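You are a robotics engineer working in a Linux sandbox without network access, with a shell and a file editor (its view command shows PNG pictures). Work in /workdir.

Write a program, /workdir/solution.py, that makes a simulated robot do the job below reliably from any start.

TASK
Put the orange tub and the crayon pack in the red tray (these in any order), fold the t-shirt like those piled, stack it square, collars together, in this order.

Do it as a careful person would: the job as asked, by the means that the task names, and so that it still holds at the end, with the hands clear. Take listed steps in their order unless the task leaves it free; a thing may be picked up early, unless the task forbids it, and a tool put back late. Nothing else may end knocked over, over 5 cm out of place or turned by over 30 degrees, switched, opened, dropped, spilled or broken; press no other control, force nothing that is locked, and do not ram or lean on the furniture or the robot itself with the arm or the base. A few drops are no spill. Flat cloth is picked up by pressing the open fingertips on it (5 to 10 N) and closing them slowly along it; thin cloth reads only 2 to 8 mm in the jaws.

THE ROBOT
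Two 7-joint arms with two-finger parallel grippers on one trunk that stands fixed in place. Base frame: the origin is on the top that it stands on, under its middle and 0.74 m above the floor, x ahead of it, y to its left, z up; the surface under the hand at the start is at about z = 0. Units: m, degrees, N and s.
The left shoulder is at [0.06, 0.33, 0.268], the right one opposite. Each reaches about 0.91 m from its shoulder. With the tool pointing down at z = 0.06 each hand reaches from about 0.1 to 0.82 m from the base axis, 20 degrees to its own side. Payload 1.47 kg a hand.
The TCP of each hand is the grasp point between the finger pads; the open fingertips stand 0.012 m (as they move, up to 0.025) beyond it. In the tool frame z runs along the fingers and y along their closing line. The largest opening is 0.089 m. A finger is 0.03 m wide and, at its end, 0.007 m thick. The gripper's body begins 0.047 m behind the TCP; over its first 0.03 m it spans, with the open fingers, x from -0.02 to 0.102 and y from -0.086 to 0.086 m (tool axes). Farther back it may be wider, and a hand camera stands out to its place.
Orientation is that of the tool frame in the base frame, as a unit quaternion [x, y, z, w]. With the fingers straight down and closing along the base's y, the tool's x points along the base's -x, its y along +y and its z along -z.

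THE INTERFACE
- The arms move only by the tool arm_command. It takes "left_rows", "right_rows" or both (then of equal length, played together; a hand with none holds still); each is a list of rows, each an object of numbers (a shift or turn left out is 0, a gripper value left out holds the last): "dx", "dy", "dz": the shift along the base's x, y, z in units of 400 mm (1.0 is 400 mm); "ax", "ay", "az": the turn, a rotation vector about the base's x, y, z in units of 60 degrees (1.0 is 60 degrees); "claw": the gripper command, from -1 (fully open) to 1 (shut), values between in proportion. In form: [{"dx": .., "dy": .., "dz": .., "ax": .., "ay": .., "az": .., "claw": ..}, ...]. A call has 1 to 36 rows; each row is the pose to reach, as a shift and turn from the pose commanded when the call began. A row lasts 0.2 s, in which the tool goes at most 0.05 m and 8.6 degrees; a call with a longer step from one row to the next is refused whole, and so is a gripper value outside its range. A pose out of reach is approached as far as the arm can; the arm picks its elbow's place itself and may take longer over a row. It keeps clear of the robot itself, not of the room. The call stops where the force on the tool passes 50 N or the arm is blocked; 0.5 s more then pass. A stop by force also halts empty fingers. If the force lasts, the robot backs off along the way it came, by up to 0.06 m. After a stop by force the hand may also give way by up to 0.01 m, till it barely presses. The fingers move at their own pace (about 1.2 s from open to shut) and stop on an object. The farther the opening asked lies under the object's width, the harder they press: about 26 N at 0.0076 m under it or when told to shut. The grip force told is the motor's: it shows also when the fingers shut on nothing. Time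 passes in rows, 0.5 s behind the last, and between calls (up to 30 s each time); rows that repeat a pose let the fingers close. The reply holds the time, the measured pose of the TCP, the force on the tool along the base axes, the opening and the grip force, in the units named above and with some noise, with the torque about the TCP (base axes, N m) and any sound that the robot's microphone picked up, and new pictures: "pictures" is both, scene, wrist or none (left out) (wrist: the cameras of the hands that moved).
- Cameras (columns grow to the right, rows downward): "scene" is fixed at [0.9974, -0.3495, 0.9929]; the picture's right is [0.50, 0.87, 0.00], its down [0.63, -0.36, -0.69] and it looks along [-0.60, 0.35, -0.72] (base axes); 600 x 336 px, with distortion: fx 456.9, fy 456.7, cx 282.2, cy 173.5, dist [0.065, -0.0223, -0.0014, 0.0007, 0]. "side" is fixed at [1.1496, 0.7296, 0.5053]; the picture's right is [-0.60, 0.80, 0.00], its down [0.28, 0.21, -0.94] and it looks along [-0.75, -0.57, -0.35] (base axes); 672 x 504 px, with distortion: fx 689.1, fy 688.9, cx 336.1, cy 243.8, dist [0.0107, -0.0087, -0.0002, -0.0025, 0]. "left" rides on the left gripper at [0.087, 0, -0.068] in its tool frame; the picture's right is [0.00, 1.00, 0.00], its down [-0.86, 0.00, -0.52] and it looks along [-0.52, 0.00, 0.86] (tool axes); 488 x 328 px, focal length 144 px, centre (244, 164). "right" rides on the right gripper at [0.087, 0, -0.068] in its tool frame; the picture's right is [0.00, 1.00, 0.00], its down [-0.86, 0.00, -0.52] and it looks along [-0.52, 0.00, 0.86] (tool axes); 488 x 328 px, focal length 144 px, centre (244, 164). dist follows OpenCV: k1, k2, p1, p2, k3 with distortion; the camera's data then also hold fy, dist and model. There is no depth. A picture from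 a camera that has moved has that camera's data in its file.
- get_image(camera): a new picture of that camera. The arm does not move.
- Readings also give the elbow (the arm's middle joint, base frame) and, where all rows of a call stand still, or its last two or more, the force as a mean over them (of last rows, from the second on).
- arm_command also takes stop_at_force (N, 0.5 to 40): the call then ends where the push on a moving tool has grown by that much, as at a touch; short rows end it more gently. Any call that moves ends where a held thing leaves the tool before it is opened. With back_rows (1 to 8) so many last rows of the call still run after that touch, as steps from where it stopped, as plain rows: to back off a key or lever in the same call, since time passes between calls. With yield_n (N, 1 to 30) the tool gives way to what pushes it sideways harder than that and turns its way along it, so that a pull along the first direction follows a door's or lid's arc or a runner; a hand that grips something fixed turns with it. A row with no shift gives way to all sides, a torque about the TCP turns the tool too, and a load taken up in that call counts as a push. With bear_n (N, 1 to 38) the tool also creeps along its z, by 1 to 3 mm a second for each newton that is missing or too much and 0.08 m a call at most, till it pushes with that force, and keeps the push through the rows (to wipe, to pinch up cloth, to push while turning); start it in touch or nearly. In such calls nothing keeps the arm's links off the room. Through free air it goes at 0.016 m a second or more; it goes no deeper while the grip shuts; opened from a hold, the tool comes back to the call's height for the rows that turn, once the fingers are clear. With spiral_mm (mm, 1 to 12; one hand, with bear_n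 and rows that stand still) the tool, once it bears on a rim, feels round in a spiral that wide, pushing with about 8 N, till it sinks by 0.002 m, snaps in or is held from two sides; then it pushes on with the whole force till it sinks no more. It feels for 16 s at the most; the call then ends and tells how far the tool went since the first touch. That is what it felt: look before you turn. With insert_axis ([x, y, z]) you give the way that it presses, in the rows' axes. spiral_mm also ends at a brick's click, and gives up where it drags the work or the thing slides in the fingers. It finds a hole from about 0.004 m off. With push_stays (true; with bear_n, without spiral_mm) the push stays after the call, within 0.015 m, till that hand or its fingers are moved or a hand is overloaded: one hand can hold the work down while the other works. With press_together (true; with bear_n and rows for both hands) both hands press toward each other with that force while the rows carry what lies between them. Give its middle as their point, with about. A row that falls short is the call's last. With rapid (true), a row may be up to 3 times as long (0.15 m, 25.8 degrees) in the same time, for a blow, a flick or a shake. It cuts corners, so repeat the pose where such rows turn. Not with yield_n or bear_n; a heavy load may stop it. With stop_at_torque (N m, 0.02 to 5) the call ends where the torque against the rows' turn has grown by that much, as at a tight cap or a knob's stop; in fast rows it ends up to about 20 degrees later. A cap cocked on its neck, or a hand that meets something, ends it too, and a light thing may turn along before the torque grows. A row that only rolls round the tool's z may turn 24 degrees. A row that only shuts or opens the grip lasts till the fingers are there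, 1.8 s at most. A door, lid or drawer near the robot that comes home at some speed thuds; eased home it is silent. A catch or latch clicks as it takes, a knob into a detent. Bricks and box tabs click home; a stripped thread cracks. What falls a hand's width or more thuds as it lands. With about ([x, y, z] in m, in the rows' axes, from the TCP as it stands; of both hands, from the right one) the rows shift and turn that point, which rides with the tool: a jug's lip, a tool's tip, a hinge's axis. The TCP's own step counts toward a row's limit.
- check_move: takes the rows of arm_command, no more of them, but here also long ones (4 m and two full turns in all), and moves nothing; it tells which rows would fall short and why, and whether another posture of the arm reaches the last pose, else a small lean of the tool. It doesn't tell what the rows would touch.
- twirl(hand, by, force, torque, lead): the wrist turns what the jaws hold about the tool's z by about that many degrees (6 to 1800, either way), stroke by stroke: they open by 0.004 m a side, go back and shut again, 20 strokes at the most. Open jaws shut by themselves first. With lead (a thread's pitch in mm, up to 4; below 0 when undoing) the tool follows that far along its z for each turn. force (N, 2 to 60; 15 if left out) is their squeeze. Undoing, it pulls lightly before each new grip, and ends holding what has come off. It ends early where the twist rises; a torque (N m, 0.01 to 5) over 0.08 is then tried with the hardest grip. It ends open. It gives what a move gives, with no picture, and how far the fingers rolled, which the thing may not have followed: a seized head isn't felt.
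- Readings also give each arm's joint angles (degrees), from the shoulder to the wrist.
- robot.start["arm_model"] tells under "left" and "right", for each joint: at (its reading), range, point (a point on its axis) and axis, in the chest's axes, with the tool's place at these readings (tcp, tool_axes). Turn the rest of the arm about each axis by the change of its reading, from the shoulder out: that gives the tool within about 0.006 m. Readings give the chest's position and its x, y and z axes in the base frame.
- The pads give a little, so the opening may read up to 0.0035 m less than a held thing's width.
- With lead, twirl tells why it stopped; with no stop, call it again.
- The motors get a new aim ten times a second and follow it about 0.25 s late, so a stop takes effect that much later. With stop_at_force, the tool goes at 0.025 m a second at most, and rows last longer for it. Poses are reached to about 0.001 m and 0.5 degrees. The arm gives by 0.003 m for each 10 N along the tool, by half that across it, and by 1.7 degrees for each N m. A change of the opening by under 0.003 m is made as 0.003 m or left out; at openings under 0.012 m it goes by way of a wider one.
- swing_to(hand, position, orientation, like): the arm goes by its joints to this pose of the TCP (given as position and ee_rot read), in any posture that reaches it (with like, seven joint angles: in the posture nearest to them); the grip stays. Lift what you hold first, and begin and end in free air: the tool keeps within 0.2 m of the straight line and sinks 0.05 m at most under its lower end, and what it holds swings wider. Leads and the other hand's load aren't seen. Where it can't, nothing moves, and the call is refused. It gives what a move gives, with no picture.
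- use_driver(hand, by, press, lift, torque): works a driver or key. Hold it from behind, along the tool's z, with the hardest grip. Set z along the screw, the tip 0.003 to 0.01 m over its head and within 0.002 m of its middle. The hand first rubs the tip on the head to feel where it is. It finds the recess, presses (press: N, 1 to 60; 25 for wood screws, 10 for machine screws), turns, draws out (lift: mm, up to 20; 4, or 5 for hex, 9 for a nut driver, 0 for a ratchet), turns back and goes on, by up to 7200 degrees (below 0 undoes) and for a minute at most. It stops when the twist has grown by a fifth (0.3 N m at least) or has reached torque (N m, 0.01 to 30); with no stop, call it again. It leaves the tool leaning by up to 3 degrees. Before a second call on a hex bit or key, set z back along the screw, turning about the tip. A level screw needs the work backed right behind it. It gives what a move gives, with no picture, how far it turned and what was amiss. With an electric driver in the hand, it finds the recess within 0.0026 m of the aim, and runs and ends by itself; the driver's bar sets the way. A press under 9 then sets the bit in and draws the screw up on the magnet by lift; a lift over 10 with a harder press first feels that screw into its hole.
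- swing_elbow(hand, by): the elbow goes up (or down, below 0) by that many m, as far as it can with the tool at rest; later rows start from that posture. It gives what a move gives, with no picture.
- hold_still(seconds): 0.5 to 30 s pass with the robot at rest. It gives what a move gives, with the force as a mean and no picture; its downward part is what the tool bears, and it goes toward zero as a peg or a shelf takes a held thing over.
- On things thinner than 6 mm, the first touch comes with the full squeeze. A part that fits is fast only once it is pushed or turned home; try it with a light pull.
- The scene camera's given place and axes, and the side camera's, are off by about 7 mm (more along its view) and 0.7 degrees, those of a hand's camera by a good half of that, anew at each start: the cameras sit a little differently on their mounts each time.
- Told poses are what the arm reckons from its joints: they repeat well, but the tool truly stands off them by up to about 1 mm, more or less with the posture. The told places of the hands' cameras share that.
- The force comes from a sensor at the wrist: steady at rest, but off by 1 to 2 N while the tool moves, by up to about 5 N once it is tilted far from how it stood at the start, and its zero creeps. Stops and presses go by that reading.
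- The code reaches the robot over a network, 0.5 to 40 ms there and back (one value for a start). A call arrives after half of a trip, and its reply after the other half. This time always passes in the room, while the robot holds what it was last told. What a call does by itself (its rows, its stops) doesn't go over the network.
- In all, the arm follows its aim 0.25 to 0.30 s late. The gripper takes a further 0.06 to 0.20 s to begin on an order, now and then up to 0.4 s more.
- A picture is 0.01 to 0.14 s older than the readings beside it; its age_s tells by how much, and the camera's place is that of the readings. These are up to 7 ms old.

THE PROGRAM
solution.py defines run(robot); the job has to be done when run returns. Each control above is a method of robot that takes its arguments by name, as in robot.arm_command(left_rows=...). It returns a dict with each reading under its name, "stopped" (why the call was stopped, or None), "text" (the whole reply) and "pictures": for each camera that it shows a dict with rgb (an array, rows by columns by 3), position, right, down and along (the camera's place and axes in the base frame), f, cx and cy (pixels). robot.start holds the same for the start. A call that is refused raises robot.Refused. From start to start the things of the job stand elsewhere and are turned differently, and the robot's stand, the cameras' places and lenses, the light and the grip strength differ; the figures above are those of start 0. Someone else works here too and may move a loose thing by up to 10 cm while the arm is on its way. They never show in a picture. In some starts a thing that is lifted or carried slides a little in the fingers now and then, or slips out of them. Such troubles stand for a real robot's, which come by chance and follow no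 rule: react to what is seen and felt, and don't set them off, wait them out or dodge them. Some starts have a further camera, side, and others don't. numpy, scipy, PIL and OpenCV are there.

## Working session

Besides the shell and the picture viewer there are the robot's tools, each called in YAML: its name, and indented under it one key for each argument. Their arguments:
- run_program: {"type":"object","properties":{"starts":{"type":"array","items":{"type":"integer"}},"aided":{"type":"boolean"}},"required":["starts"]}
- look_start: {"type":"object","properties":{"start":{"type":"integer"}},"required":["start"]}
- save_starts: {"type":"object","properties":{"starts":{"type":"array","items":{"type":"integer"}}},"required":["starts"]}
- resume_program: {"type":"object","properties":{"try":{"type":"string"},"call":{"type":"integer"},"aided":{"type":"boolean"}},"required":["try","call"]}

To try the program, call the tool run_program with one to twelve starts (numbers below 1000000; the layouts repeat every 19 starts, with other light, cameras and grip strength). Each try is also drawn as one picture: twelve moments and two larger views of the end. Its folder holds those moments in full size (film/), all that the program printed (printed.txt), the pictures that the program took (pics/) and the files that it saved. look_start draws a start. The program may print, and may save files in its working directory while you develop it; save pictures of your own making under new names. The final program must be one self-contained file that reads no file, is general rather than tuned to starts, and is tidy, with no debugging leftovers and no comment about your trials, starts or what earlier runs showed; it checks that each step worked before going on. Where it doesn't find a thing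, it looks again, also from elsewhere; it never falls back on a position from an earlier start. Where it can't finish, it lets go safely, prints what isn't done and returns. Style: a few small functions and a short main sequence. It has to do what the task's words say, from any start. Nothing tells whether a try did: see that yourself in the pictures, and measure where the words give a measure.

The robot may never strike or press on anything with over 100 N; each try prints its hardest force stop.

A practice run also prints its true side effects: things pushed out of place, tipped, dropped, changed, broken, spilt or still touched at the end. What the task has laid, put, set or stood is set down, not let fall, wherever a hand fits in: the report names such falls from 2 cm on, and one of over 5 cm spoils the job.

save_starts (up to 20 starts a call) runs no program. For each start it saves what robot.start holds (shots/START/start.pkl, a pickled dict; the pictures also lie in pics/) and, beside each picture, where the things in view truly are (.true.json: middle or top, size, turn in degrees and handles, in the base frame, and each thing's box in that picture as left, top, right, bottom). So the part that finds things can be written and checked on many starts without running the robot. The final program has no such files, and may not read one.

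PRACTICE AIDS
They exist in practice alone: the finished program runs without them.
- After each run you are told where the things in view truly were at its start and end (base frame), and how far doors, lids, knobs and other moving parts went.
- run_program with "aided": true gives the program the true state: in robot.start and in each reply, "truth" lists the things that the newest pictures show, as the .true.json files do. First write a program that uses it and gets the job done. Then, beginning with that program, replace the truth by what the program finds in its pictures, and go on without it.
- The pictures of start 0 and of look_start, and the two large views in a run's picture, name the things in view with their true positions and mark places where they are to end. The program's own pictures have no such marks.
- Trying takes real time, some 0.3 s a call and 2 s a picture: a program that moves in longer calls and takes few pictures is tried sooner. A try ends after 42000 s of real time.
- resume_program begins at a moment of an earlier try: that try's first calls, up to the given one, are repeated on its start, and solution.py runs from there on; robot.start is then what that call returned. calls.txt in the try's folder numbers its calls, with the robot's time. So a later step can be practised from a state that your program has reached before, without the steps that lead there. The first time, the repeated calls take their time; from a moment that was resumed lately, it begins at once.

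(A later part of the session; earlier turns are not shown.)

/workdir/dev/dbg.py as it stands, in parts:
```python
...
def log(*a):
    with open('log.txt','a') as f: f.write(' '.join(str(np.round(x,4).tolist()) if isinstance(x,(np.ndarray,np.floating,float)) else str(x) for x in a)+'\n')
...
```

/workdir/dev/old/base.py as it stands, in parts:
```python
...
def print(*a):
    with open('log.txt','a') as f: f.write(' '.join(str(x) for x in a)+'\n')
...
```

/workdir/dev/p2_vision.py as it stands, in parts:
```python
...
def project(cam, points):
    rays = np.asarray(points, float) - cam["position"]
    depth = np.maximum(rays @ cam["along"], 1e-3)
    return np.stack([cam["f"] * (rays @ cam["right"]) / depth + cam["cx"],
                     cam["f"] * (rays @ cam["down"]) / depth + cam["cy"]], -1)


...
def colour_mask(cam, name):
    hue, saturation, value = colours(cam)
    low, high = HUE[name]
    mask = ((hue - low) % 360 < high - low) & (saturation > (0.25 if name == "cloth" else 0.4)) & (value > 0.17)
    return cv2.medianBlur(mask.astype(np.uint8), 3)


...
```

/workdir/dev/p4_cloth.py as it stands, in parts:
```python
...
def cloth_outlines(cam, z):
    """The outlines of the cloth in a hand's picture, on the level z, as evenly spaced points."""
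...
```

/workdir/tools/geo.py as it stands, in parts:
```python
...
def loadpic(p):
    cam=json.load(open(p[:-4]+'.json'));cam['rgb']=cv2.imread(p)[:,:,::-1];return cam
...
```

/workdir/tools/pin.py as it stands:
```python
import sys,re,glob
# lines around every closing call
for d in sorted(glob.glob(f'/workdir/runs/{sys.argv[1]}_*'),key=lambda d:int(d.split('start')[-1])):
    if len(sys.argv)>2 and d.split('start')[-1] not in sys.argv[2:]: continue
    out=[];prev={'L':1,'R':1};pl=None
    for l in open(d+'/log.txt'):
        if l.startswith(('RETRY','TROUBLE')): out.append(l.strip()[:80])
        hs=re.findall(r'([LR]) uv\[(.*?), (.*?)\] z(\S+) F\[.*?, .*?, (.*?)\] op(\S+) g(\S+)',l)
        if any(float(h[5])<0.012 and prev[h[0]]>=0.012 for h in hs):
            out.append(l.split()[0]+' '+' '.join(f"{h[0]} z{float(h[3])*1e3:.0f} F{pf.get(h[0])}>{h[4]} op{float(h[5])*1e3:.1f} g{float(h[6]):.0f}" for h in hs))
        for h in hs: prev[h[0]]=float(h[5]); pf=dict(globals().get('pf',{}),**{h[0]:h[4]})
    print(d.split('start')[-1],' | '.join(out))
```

```bash
cd /workdir; python3 tools/res.py 018; python3 tools/pin.py 018; for s in 1 2 5 7 8 10 11 13; do echo "$s $(grep -E '^(moved|WORK|edges)' runs/018_start$s/log.txt | tr '\n' ' ')"; done; grep TRUTH runs/018_start13/log.txt | tail -1;  grep -A5 "force on the tool changed" runs/018_start{5,8,13}/log.txt | grep " L uv" | sed -E 's/, /,/g; s/eL.*\] //; s/t=[0-9.]+ [0-9]+s//' | cut -c14-100
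```

```text
1 [42] L z27 F5.1>6.5 op5.3 g4 R z28 F5.4>6.7 op4.4 g27 | [93] L z30 F4.2>9.7 op6.4 g23 R z31 F5.8>6.7 op6.9 g20
2 [40] L z27 F4.2>6.6 op4.0 g28 R z27 F4.7>8.3 op4.4 g8
5 [40] L z28 F4.4>7.3 op5.3 g3 R z27 F5.3>7.5 op4.3 g10 | [100] L z31 F9.8>9.0 op6.7 g18 R z32 F4.1>6.7 op6.7 g19
7 [41] L z27 F6.0>6.9 op4.2 g25 R z26 F4.8>7.0 op4.9 g6
8 [41] L z27 F5.7>6.3 op3.8 g27 R z27 F5.0>7.3 op3.8 g27 | [82] L z30 F5.1>7.8 op7.7 g16 R z31 F5.9>6.0 op6.6 g23
10 [40] L z27 F5.8>8.2 op3.2 g28 R z26 F5.4>8.3 op1.6 g28 | [45] R z26 F4.0>8.0 op4.0 g6 | [85] L z31 F6.3>6.7 op7.2 g15 R z31 F5.0>8.1 op7.2 g13
11 [40] L z27 F5.8>7.8 op4.0 g24 R z28 F4.6>9.0 op4.4 g24 | [91] L z30 F7.8>14.0 op6.8 g17 R z30 F6.0>8.7 op7.2 g17
13 [41] L z27 F4.4>6.8 op4.4 g22 R z27 F5.7>6.4 op4.4 g22 | [82] L z31 F9.0>6.9 op7.3 g9 R z31 F4.7>6.9 op6.8 g14
1 moved False WORK [0.5419, 0.2314] 135.4762 0.0426 moved False edges [0.0932, 0.1122, 0.0832, 0.1132] size [0.1764, 0.2253] 
2 moved False WORK [0.5417, 0.2314] 137.9363 0.0421 moved True moved True moved True 
5 moved False WORK [0.5401, 0.2318] 137.6681 0.0423 moved False edges [0.0991, 0.1264, 0.0951, 0.1122] size [0.1941, 0.2387] 
7 moved False WORK [0.5436, 0.2317] 139.1961 0.042 moved True moved True moved True 
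8 moved False WORK [0.5461, 0.2342] 136.2024 0.0422 moved False edges [0.1048, 0.1229, 0.0915, 0.1128] size [0.1962, 0.2357] 
10 moved False WORK [0.5448, 0.2304] 134.6745 0.0427 moved False edges [0.1064, 0.1101, 0.0834, 0.1199] size [0.1898, 0.23] 
11 moved False WORK [0.5447, 0.2333] 139.6763 0.0424 moved False edges [0.0952, 0.1181, 0.0833, 0.1177] size [0.1785, 0.2358] 
13 moved False WORK [0.55, 0.2382] 140.5834 0.0423 moved False edges [0.097, 0.1192, 0.0958, 0.1145] size [0.1929, 0.2337] 
TRUTH {'name': 'blue t-shirt', 'centre': [0.798, 0.501, 0.054], 'corners': [[0.659, 0.495, 0.053], [0.821, 0.383, 0.077], [0.929, 0.494, 0.059], [0.778, 0.645, 0.058]], 'top_z': 0.092, 'own_corners': [[0.715, 0.544, 0.043], [0.738, 0.584, 0.044], [0.741, 0.487, 0.051], [0.799, 0.542, 0.043]], 'lies_open': 0.29, 'neck': [0.719, 0.583, 0.044]} {'name': 'folded blue t-shirt', 'centre': [0.79, 0.503, 0.031], 'size': [0.189, 0.229, 0.021], 'yaw': 47.0, 'tilt': 0, 'foot_top_z': [0.021, 0.042]}
t5/log.txt:[61]  L uv[0.376,0.185] z0.0624 F[-0.2,0.3,0.6] op0.0797 g0.1 stopped in row
t5/log.txt-[62]  L uv[0.377,0.185] z0.0592 F[-1.4,-0.4,3.0] op0.0799 g0.9 
t5/log.txt-[63]  L uv[-0.008,0.103] z0.0582 F[0.9,2.3,4.4] op0.0799 g1.5 
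t5/log.txt-[64]  L uv[-0.009,0.103] z0.1221 F[0.1,0.1,0.0] op0.0797 g0.0 
t5/log.txt-[65]  L uv[-0.009,0.103] z0.1409 F[0.1,0.2,0.3] op0.0797 g0.0 R uv[-0.536,-0
t5/log.txt:[71]  L uv[0.027,0.108] z0.0619 F[0.1,0.3,0.1] op0.0797 g0.0 stopped in row 
t5/log.txt-[72]  L uv[0.026,0.108] z0.0584 F[0.4,0.0,4.1] op0.0799 g1.1 
t5/log.txt-[73]  L uv[-0.008,0.104] z0.0585 F[1.1,1.0,4.2] op0.0799 g0.5 
t5/log.txt-[74]  L uv[-0.008,0.104] z0.1224 F[0.2,0.4,0.5] op0.0797 g0.1 
t5/log.txt-[75]  L uv[-0.008,0.104] z0.1396 F[0.0,0.5,0.2] op0.0797 g0.0 R uv[-0.536,-0
t5/log.txt:[81]  L uv[-0.005,0.102] z0.0613 F[0.2,0.2,0.1] op0.0797 g0.2 stopped in row
t5/log.txt-[82]  L uv[-0.004,0.102] z0.0582 F[-0.9,-0.1,3.9] op0.0799 g1.3 
t5/log.txt-[83]  L uv[-0.007,0.102] z0.058 F[0.7,0.3,4.5] op0.0799 g0.8 
t5/log.txt-[84]  L uv[-0.009,0.103] z0.1216 F[0.4,0.0,0.2] op0.0797 g0.1 
t5/log.txt-[85]  L uv[-0.009,0.104] z0.1399 F[0.5,0.0,0.2] op0.0797 g0.0 R uv[-0.536,-0
t8/log.txt:[62]  L uv[0.396,0.134] z0.0612 F[-0.2,0.0,0.3] op0.0794 g0.4 stopped in row
t8/log.txt-[63]  L uv[0.397,0.132] z0.0592 F[-0.9,0.5,2.6] op0.0794 g0.7 
t8/log.txt-[64]  L uv[-0.007,0.103] z0.058 F[1.5,1.7,4.0] op0.0801 g0.4 
t8/log.txt-[65]  L uv[-0.009,0.103] z0.1212 F[0.0,0.2,0.0] op0.0794 g0.1 
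t8/log.txt-[66]  L uv[-0.009,0.102] z0.1406 F[-0.2,-0.1,-0.1] op0.0794 g0.0 R uv[-0.536
t13/log.txt:[62]  L uv[0.358,0.119] z0.0613 F[-0.1,-0.5,0.7] op0.0801 g0.1 stopped in r
t13/log.txt-[63]  L uv[0.359,0.119] z0.0588 F[0.5,-0.7,3.5] op0.0803 g0.6 
t13/log.txt-[64]  L uv[-0.007,0.102] z0.0583 F[1.7,0.6,4.3] op0.0803 g0.3 
t13/log.txt-[65]  L uv[-0.01,0.103] z0.1219 F[-0.1,-0.6,0.6] op0.0801 g0.0 
t13/log.txt-[66]  L uv[-0.01,0.103] z0.1393 F[-0.3,-0.6,0.2] op0.0801 g0.0 R uv[-0.536,
```

View /workdir/out/a.png

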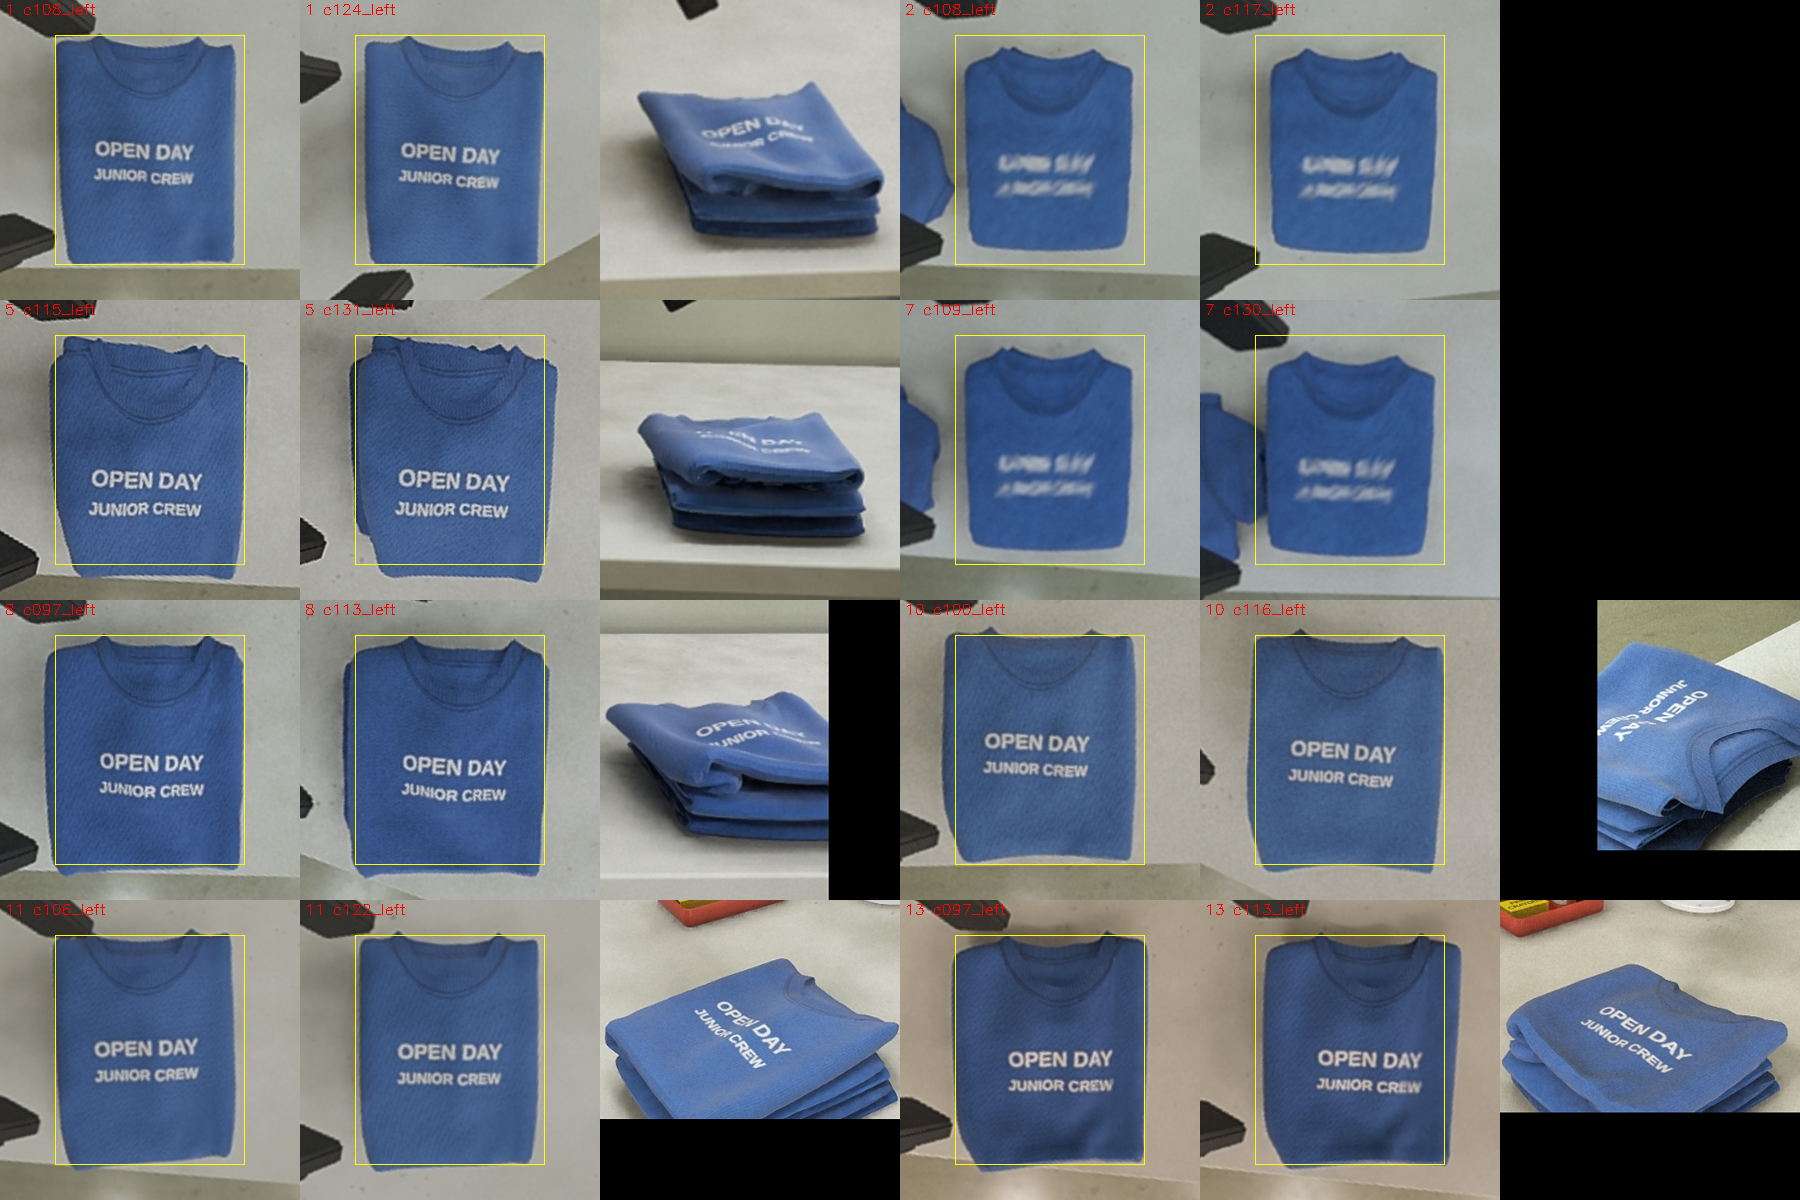

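```bash
cd /workdir; cat > tools/tr.py <<'E'
import sys,re,glob,numpy as np,ast
hd=lambda a:np.array([np.cos(np.radians(a)),np.sin(np.radians(a))])
for d in sorted(glob.glob(f'/workdir/runs/{sys.argv[1]}_*'),key=lambda d:int(d.split('start')[-1])):
    ls=[l for l in open(d+'/log.txt') if l.startswith('TRUTH')]
    for i in ([int(x) for x in sys.argv[2:]] or [-1]):
        if not -len(ls)<=i<len(ls): continue
        s,p=[ast.literal_eval(x) for x in re.findall(r'\{.*?\}',ls[i])]; c=np.array(p['centre'][:2]); a=p['yaw']+90
        f=lambda q:'(%d,%d,%d)'%(1e3*(q[:2]-c)@hd(a-90),1e3*(q[:2]-c)@hd(a),1e3*q[2])
        cs=sorted(map(np.array,s['corners']),key=lambda q:((q[:2]-c)@hd(a-90)>0,(q[:2]-c)@hd(a)))
        print(d.split('start')[-1].rjust(3),'top',s['top_z'],'corners',*map(f,cs),'hem',*[f(np.array(q)) for q in s['own_corners'][:2]],'neck',f(np.array(s['neck'])))
E
python3 tools/tr.py 018 0; ls runs/018_start8/film; python3 - <<'E'
import sys; sys.path.insert(0,'/workdir/tools'); from ov import *
exec(''.join(open(f).read() for f in sorted(glob.glob('/workdir/dev/p[0-4]_*.py'))))
for run in sorted(glob.glob('/workdir/runs/018_*')):
    L=open(run+'/log.txt').read(); out=[]
    for m in list(re.finditer(r'\[(\d+)\] get_image right\nmoved',L))[:2]:
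        s=list(re.finditer(r'\[(\d+)\] get_image (\w+)\nSEE (\w+)',L[:m.start()]))[-1]
        ld=lambda n,c:{k:np.array(v) if isinstance(v,list) else v for k,v in loadpic(f'{run}/c{int(n):03d}_{c}.png').items()}
        sh=[x for x in map(globals()[s[3]],cloth_outlines(ld(s[1],s[2]),0.005)) if x][0]; cam=ld(m[1],'right'); mask=colour_mask(cam,'cloth'); r=[]
        for d in [(0,0),(0.04,0),(-0.04,0),(0,0.04),(0,-0.04)]:
            o=sh.outline+d; w=o-o.mean(0); ring=o+0.02*w/np.linalg.norm(w,axis=1,keepdims=True)
            ring=ring[(np.linalg.norm(ring-cam['position'][:2],axis=1)<0.4)]
            px=np.int32(project(cam,np.column_stack([ring,np.full(len(ring),0.004)]))); c,rr=px[((px>=0)&(px<mask.shape[::-1])).all(1)].T
            r.append(int(mask[rr,c].sum()))
        out.append(r)
    print(run[-3:],out)
E
```

```text
  1 top 0.082 corners (-79,-108,66) (-101,106,52) (77,-112,57) (81,103,55) hem (-24,81,44) (4,69,45) neck (-4,109,43)
  2 top 0.026 corners (-165,-132,15) (-535,-87,8) (-129,17,10) (-491,66,2) hem (-491,66,2) (-174,52,2) neck (-324,75,6)
  5 top 0.079 corners (-71,-106,62) (-86,105,41) (75,-113,59) (78,85,63) hem (-15,104,43) (24,79,43) neck (0,88,58)
  7 top 0.026 corners (-172,-121,21) (-501,-104,16) (-134,31,13) (-491,85,2) hem (-491,85,2) (-169,67,2) neck (-323,92,5)
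  8 top 0.083 corners (-89,-107,62) (-103,90,49) (79,-110,66) (76,97,66) hem (-31,77,43) (2,84,43) neck (4,101,52)
 10 top 0.095 corners (-81,-93,76) (-108,112,43) (71,-100,73) (79,108,57) hem (-22,91,43) (18,88,43) neck (-10,117,38)
 11 top 0.081 corners (-79,-109,57) (-99,106,56) (78,-97,57) (72,116,60) hem (-20,78,43) (-2,82,43) neck (-11,113,42)
 13 top 0.092 corners (-71,-101,77) (-98,93,53) (82,-106,58) (93,106,59) hem (-23,85,43) (21,94,44) neck (7,107,44)
00_0s.png
01_12s.png
02_29s.png
03_40s.png
04_54s.png
05_73s.png
06_86s.png
07_104s.png
08_118s.png
09_129s.png
10_146s.png
11_166s.png
rt1 [[19, 269, 103, 265, 81], [66, 235, 247, 234, 240]]
t10 [[17, 235, 92, 266, 34], [82, 255, 239, 252, 204]]
t11 [[12, 252, 103, 268, 132], [65, 254, 247, 244, 254]]
t13 [[22, 252, 97, 263, 37], [24, 256, 249, 240, 222]]
rt2 [[19, 254, 104, 269, 36], [162, 267, 257, 260, 260]]
rt5 [[22, 244, 99, 265, 28], [101, 258, 253, 269, 230]]
rt7 [[18, 246, 98, 267, 37], [213, 255, 142, 154, 252]]
rt8 [[16, 222, 87, 257, 34], [21, 231, 237, 257, 182]]
```

View /workdir/runs/018_start8/film.png

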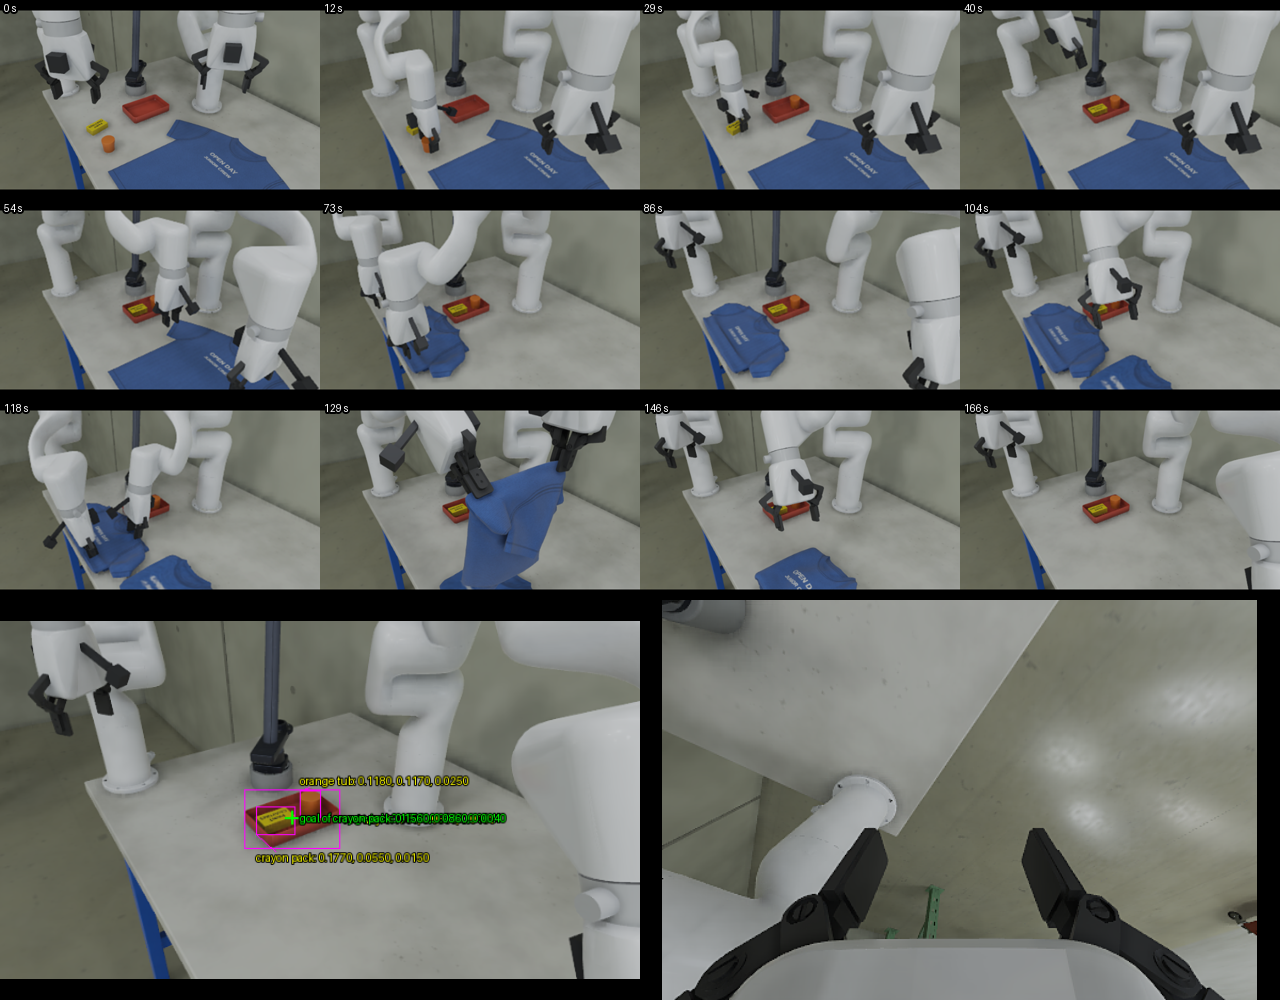

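```bash
cd /workdir && ls && ls dev tools && wc -l dev/*.py && cat tools/mk.sh && cat dev/p0_head.py dev/p1_motion.py
```

```text
dev
out
pics
runs
shots
solution.py
start0
tools
dev:
dbg.py
old
p0_head.py
p1_motion.py
p2_vision.py
p3_tray.py
p4_cloth.py
p5_fold.py
p6_main.py
v1.py

tools:
geo.py
lg.sh
mk.sh
mock.py
mont.py
multi.py
ov.py
pin.py
res.py
sheet.py
tfit.py
tpile.py
tr.py
   54 dev/dbg.py
   55 dev/p0_head.py
  123 dev/p1_motion.py
  101 dev/p2_vision.py
   92 dev/p3_tray.py
  135 dev/p4_cloth.py
  171 dev/p5_fold.py
   44 dev/p6_main.py
    3 dev/v1.py
  778 total
#!/bin/bash
cd /workdir; cat dev/p[0-8]_*.py dev/dbg.py dev/$1.py > solution.py; python3 -c "import ast;ast.parse(open('solution.py').read())"; python3 -m pyflakes solution.py 2>/dev/null | grep -v redefinition; date
"""Puts the tub and the crayon pack in the tray, folds the t-shirt and stacks it on its pile.

Both hands fold the shirt, by hanging it up and laying it down: first in half, then its sides under.
Only the left hand reaches the pile, so it is drawn near for the second fold and then pushed back.
"""
from contextlib import suppress
from dataclasses import dataclass

import cv2
import numpy as np
from scipy.interpolate import CubicHermiteSpline
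from scipy.optimize import least_squares
from scipy.spatial import cKDTree
from scipy.spatial.transform import Rotation

# The robot (m, degrees).
HANDS = ("left", "right")
SHOULDER = {"left": np.array([0.06, 0.33]), "right": np.array([0.06, -0.33])}
POSTS = (SHOULDER["left"], SHOULDER["right"], np.zeros(2))  # both columns and the trunk
OPEN = 0.089
TIP = 0.025  # shut fingertips beyond the TCP
CAMERA_IN_TOOL = np.array([0.087, 0.0, -0.068])
SHOULDER_HEIGHT, WRIST_REACH, WRIST_TO_TCP = 0.268, 0.675, 0.27

# The table: a point of its front edge, and the directions along that edge and inwards from it.
EDGE, ALONG, INWARDS = np.array([0.651, 0.127]), 45.0, 135.0

# The things: length, width and height, and the range of their hue.
SIZE = {"tub": (0.044, 0.044, 0.042), "pack": (0.07, 0.04, 0.022), "tray": (0.17, 0.11, 0.03)}
HUE = {"tray": (-15, 13), "tub": (16, 36), "pack": (42, 64), "cloth": (200, 240)}


class Trouble(Exception):
    """A step did not work out."""


def heading(degrees):
    return np.array([np.cos(np.radians(degrees)), np.sin(np.radians(degrees))])


def bearing(vector):
    return float(np.degrees(np.arctan2(vector[1], vector[0])))


def wrap(degrees, period=360):
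    return (degrees + period / 2) % period - period / 2


def distance(a, b):
    return float(np.linalg.norm(np.asarray(a)[:2] - np.asarray(b)[:2]))


def on_table(along, inwards):
    return EDGE + along * heading(ALONG) + inwards * heading(INWARDS)


# ---------------------------------------------------------------- motion

def pose(xy, z, yaw, tilt=0.0, roll=0.0):
    """A hand's pose as six numbers. The camera looks towards yaw; tilt swings the fingertips
    that way too, roll swings them to the left of it."""
    return np.array([xy[0], xy[1], z, yaw, tilt, roll], float)


def rotation(p):
    return Rotation.from_euler("ZYX", [p[3], -p[4], p[5]], degrees=True) * Rotation.from_quat([0, 1, 0, 0])


def wrist_yaw(hand, xy, yaw):
    """The same yaw, counted so that the last joint stays inside its range."""
    middle = bearing(np.asarray(xy) - SHOULDER[hand]) + (180 if hand == "left" else -180)
    return middle + wrap(yaw - middle)


def up(p, height):
    return p + [0, 0, height, 0, 0, 0]


def tips_at(hand, xy, z, yaw, tilt=0.0):
    """The pose with the shut fingertips at that place, leaning outwards as far as the reach needs."""
    yaw, shoulder = wrist_yaw(hand, xy, yaw), np.append(SHOULDER[hand], SHOULDER_HEIGHT)
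    for lean in range(61):
        p = pose(xy, z, yaw, *(lean * heading(bearing(xy - SHOULDER[hand]) - yaw) + [tilt, 0]))
        fingers = rotation(p).apply([0, 0, 1])
        p[:3] -= TIP * fingers
        if np.linalg.norm(p[:3] - WRIST_TO_TCP * fingers - shoulder) < WRIST_REACH:
            break
    return up(p, 0.014 * abs(np.sin(np.radians(p[4]))))  # a tilted fingertip stands on its corner


class Arms:
    """Moves the hands to absolute poses and keeps the newest readings."""

    def __init__(self, robot):
        self.robot, self.reply = robot, robot.start
        self.at = {hand: self.measured(hand) for hand in HANDS}

    def measured(self, hand):
        turn = Rotation.from_quat(self.reply[hand + "_ee_rot"]) * Rotation.from_quat([0, 1, 0, 0]).inv()
        yaw, pitch, roll = turn.as_euler("ZYX", degrees=True)
        x, y, z = self.reply[hand + "_position"]
        return pose((x, y), z, wrist_yaw(hand, (x, y), yaw), -pitch, roll)

    def opening(self, hand):
        return self.reply[hand + "_opening"]

    def force(self, hand):
        return float(np.linalg.norm(self.reply[hand + "_ft_force"]))

    def row(self, hand, p, opening=None):
        shift = (p[:3] - self.at[hand][:3]) / 0.4
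        turn = (rotation(p) * rotation(self.at[hand]).inv()).as_rotvec(degrees=True) / 60
        row = dict(zip(("dx", "dy", "dz", "ax", "ay", "az"), map(float, [*shift, *turn])))
        if opening is not None:
            row["claw"] = float(np.clip(1 - 2 * opening / OPEN, -1, 1))
        return row

    def play(self, paths, openings, **options):
        """Runs one pose and one opening a row. True if nothing stopped it and the hands arrived."""
        for first in range(0, len(openings), 36):
            part = slice(first, first + 36)
            rows = {hand + "_rows": [self.row(hand, *step) for step in zip(path[part], openings[part])]
                    for hand, path in paths.items()}
            self.reply = self.robot.arm_command(**rows, **options)
            arrived = not self.reply["stopped"]
            for hand, path in paths.items():
                self.at[hand] = path[part][-1].copy()
                miss = np.linalg.norm(self.at[hand][:3] - self.reply[hand + "_position"])
                if self.reply["stopped"] or "bear_n" in options or miss > 0.01 or self.force(hand) < 2.5:
                    self.at[hand] = self.measured(hand)
                arrived &= miss < 0.02
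            if not arrived:
                return False
        return True

    def move(self, *stops, step=0.045, turn=8.0, opening=None, rest=0, **options):
        """Goes through the stops, each a dict of poses by hand, on straight lines."""
        paths = {hand: [self.at[hand]] for hand in stops[0]}
        for stop in stops:
            legs = {hand: stop[hand] - path[-1] for hand, path in paths.items()}
            count = max(max(np.linalg.norm(leg[:3]) / step, np.linalg.norm(leg[3:]) / turn) for leg in legs.values())
            count = max(1, int(np.ceil(count)))
            for hand, path in paths.items():
                path.extend(np.linspace(path[-1], stop[hand], count + 1)[1:])
        paths = {hand: path[1:] + path[-1:] * rest for hand, path in paths.items()}
        return self.play(paths, [opening] * len(next(iter(paths.values()))), **options)

    def go(self, *stops, **options):
        """A move that has to arrive."""
        if not self.move(*stops, **options):
            raise Trouble(self.reply["stopped"] or "a pose was out of reach")

    def jaws(self, hands, *openings, **options):
        return self.play({hand: [self.at[hand]] * len(openings) for hand in hands}, openings, **options)

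    def raised(self, hand, z):
        p = self.at[hand].copy()
        p[2] = max(p[2], z)
        return p

    def rise(self, hands, z, **options):
        """Lifts the hands to z. Pressed fingers that spring back stop a move, so it is tried twice."""
        above = {hand: self.raised(hand, z) for hand in hands}
        if not self.move(above, step=0.03, **options):
            self.go(above, step=0.03, **options)

    def swing(self, hand, p):
        """Goes to the pose by the joints, into the posture with the elbow up and off the wall."""
        side, inward = (-1, 15) if hand == "left" else (1, 0)
        way = bearing(p[:2] - SHOULDER[hand])
        like = [side * way - inward, -15, inward, 125, 0, 70, wrap(180 - side * (p[3] - way))]
        self.reply = self.robot.swing_to(hand=hand, position=p[:3].tolist(), like=[float(q) for q in like],
                                         orientation=rotation(p).as_quat().tolist())
        self.at[hand] = self.measured(hand)

    def picture(self, camera):
        return self.robot.get_image(camera=camera)["pictures"][camera]
```

```bash
cd /workdir && cat dev/p2_vision.py dev/p3_tray.py
```

```text
# ---------------------------------------------------------------- vision

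def project(cam, points):
    rays = np.asarray(points, float) - cam["position"]
    depth = np.maximum(rays @ cam["along"], 1e-3)
    return np.stack([cam["f"] * (rays @ cam["right"]) / depth + cam["cx"],
                     cam["f"] * (rays @ cam["down"]) / depth + cam["cy"]], -1)


def on_level(cam, pixels, z):
    """Where the pixels' rays meet the level z; far away for those that don't."""
    x, y = ((np.asarray(pixels, float) - [cam["cx"], cam["cy"]]) / cam["f"]).T
    rays = np.asarray(cam["along"]) + np.multiply.outer(x, cam["right"]) + np.multiply.outer(y, cam["down"])
    length = (cam["position"][2] - z) / np.maximum(-rays[..., 2], 1e-3)
    return cam["position"][:2] + rays[..., :2] * length[..., None]


def colours(cam):
    """Hue, saturation and value, with the pale table top taken as grey of value 0.7."""
    rgb = cv2.GaussianBlur(np.asarray(cam["rgb"], np.float32) / 255, (0, 0), 0.7)
    _, saturation, value = cv2.split(cv2.cvtColor(rgb, cv2.COLOR_RGB2HSV))
    pale = saturation <= max(0.3, np.percentile(saturation, 5))
    pale &= value >= np.percentile(value[pale], 60)
    return cv2.split(cv2.cvtColor(0.7 * rgb / np.median(rgb[pale], 0), cv2.COLOR_RGB2HSV))


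def colour_mask(cam, name):
    hue, saturation, value = colours(cam)
    low, high = HUE[name]
    mask = ((hue - low) % 360 < high - low) & (saturation > (0.25 if name == "cloth" else 0.4)) & (value > 0.17)
    return cv2.medianBlur(mask.astype(np.uint8), 3)


@dataclass
class Thing:
    xy: np.ndarray
    yaw: float  # of its length
    size: tuple
    misfit: float = 0.0
    round: bool = False

    def outline(self):
        along, across = heading(self.yaw) * self.size[0] / 2, heading(self.yaw + 90) * self.size[1] / 2
        if self.round:
            return self.xy + heading(np.arange(0, 360, 15)).T * self.size[0] / 2
        return self.xy + np.array([along + across, along - across, -along - across, across - along])

    def depth_of(self, xy):
        """How far the point lies inside the outline (below 0: outside)."""
        return cv2.pointPolygonTest(np.float32(self.outline() * 1000), tuple(np.multiply(xy, 1000.0)), True) / 1000


def fit_solid(cam, pixels, size, is_round):
    """Places a box or an upright, tapered tub on the table so that its silhouette is the pixels' hull."""
    ways = heading(np.arange(0, 360, 10))
    seen = (pixels @ ways).max(0) + 0.8
    guess = on_level(cam, pixels.mean(0), size[2] * 0.7)
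    scale = np.linalg.norm(np.append(guess, size[2]) - cam["position"]) / cam["f"]

    def misses(x):
        rim = Thing(x[:2], x[2], size, round=is_round).outline()
        foot = x[:2] + (rim - x[:2]) * (0.8 if is_round else 1.0)
        corners = [(*xy, size[2]) for xy in rim] + [(*xy, 0.002) for xy in foot]
        return ((project(cam, corners) @ ways).max(0) - seen) * scale

    fits = [least_squares(misses, [*guess, yaw], x_scale=[0.01, 0.01, 20], loss="soft_l1", f_scale=0.002, max_nfev=25)
            for yaw in ([0] if is_round else [0, 60, 120])]
    best = min(fits, key=lambda fit: fit.cost)
    return Thing(best.x[:2], best.x[2], size, float(np.sqrt(np.mean(best.fun ** 2))), is_round)


def find_solid(cam, name):
    """The tub, the pack or the tray in a hand's picture, or None."""
    mask, size = colour_mask(cam, name), SIZE[name]
    count, labels = cv2.connectedComponents(cv2.dilate(mask, np.ones((5, 5), np.uint8)))
    shapes = [(size, name == "tub")]
    if name != "tray":
        shapes.append(((size[0], size[2], size[1]), False))  # fallen on its side
    found = []
    for label in range(1, count):
        pixels = np.argwhere((labels == label) & (mask > 0))[:, ::-1]
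        spread = on_level(cam, pixels, size[2])
        cut = pixels.min() < 1 or (pixels.max(0) > np.array(mask.shape[::-1]) - 2).any()
        if len(pixels) < 30 or cut or distance(spread.mean(0), cam["position"]) > 0.55:
            continue
        if 0.5 * size[1] < np.ptp(spread, axis=0).max() < 3 * size[0]:
            for rank, shape in enumerate(shapes):
                thing = fit_solid(cam, cv2.convexHull(np.int32(pixels))[:, 0].astype(float), *shape)
                found.append((thing.misfit + 0.001 * rank, thing))
    best = min(found, key=lambda entry: entry[0], default=(1, None))
    return best[1] if best[0] < 0.004 + 0.03 * size[0] else None


def view_pose(hand, xy, height, yaw, tilt=-15.0):
    """The pose that puts the hand's camera at that height over xy."""
    p = pose(xy, height, yaw, tilt)
    p[:3] -= rotation(p).apply(CAMERA_IN_TOOL)
    p[3] = wrist_yaw(hand, p[:2], yaw)
    return p


# ---------------------------------------------------------------- into the tray

LEFT_ASIDE = pose(on_table(0.12, 0.27), 0.22, 200)
TRAY_VIEWS = (((0.22, 0.06), -45), ((0.22, -0.08), -135), ((0.38, 0.12), -45), ((0.2, 0.15), -10))


def survey(arms):
    """Finds the tray, the tub and the pack with the right hand's camera, from more places if need be."""
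    things = {}
    for xy, yaw in TRAY_VIEWS:
        arms.move({"right": arms.raised("right", 0.12)}, {"right": view_pose("right", xy, 0.36, yaw)},
                  opening=OPEN, rest=1)
        cam = arms.picture("right")
        for name in SIZE:
            things[name] = things.get(name) or find_solid(cam, name)
        if all(things.values()):
            return things
    raise Trouble("not found: " + ", ".join(name for name, thing in things.items() if not thing))


def post_clearance(xy, yaw):
    """How far the hand's body and its camera keep from the robot's columns and trunk."""
    parts = [xy - 0.10 * heading(yaw), xy + 0.05 * heading(yaw), xy + 0.07 * heading(yaw + 90), xy + 0.07 * heading(yaw - 90)]
    return min(distance(part, post) for part in parts for post in POSTS) - 0.075


def grasp_yaw(thing, others, now):
    """The yaw of the right hand that leaves most room round its fingers, with little turning."""
    def merit(yaw):
        fingers = [thing.xy + side * (thing.size[1] / 2 + 0.02) * heading(yaw + 90) + edge * heading(yaw)
                   for side in (-1, 1) for edge in (-0.015, 0.015)]
        room = min(-other.depth_of(finger) for other in others for finger in fingers)
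        at_joint_end = abs(wrap(yaw - bearing(thing.xy - SHOULDER["right"]))) < 15
        return min(room, 0.025) + 3 * min(post_clearance(thing.xy, yaw), 0.035) - abs(yaw - now) * 3e-5 - at_joint_end

    yaws = np.arange(0, 360, 15) if thing.round else thing.yaw + np.array([0, 180])
    return max((wrist_yaw("right", thing.xy, yaw) for yaw in yaws), key=merit)


def pick_up(arms, name, things):
    """Takes the thing with the right hand. Gives the height of the grip, or None if it isn't held."""
    thing, others = things[name], [other for key, other in things.items() if key != name]
    for _ in range(4):
        yaw = grasp_yaw(thing, others, arms.at["right"][3])
        arms.move({"right": pose(thing.xy, 0.09, yaw)}, opening=OPEN, rest=1)
        thing, before = find_solid(arms.picture("right"), name), thing
        if thing is None:
            return None
        if distance(thing.xy, before.xy) < 0.015 and (thing.round or abs(wrap(thing.yaw - yaw, 180)) < 12):
            break
    else:
        return None
    yaw += 0 if thing.round else wrap(thing.yaw - yaw, 180)
    width, z = thing.size[1], max(0.028, thing.size[2] - 0.008)
    arms.move({"right": pose(thing.xy, z + 0.04, yaw)}, opening=width + 0.03, rest=1)
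    again = find_solid(arms.picture("right"), name)
    if again is None or distance(again.xy, thing.xy) > 0.008:
        return None
    if not arms.move({"right": pose(thing.xy, z, yaw)}, step=0.01, stop_at_force=6):
        return None
    arms.jaws(["right"], width - 0.008)
    if arms.opening("right") < width - 0.006 or not arms.move({"right": pose(thing.xy, z + 0.05, yaw)}, step=0.025):
        return None
    return z


def put_in_tray(arms, name, things):
    """One go at setting the thing down in the free half of the tray."""
    tray, other = things["tray"], things["pack" if name == "tub" else "tub"]
    grip_z = pick_up(arms, name, things)
    if grip_z is not None:
        ends = [tray.xy + side * (0.046 if name == "tub" else 0.036) * heading(tray.yaw) for side in (-1, 1)]
        spot = max(ends, key=lambda end: distance(end, other.xy if tray.depth_of(other.xy) > 0 else things[name].xy))
        yaw = min((wrist_yaw("right", spot, tray.yaw + turn) for turn in (0, 180)),
                  key=lambda yaw: abs(yaw - arms.at["right"][3]))
        if arms.move({"right": pose(spot, grip_z + 0.05, yaw)}, step=0.03):
            arms.move({"right": pose(spot, grip_z - 0.003, yaw)}, step=0.01, stop_at_force=2.5)
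    arms.jaws(["right"], things[name].size[1] + 0.016)


def fill_tray(arms):
    arms.swing("left", LEFT_ASIDE)
    arms.swing("right", view_pose("right", TRAY_VIEWS[0][0], 0.36, TRAY_VIEWS[0][1]))
    for _ in range(9):
        things = survey(arms)
        todo = [name for name in ("tub", "pack") if things["tray"].depth_of(things[name].xy) < 0.015]
        if not todo:
            return
        put_in_tray(arms, todo[0], things)
    raise Trouble("not in the tray: " + ", ".join(todo))
```

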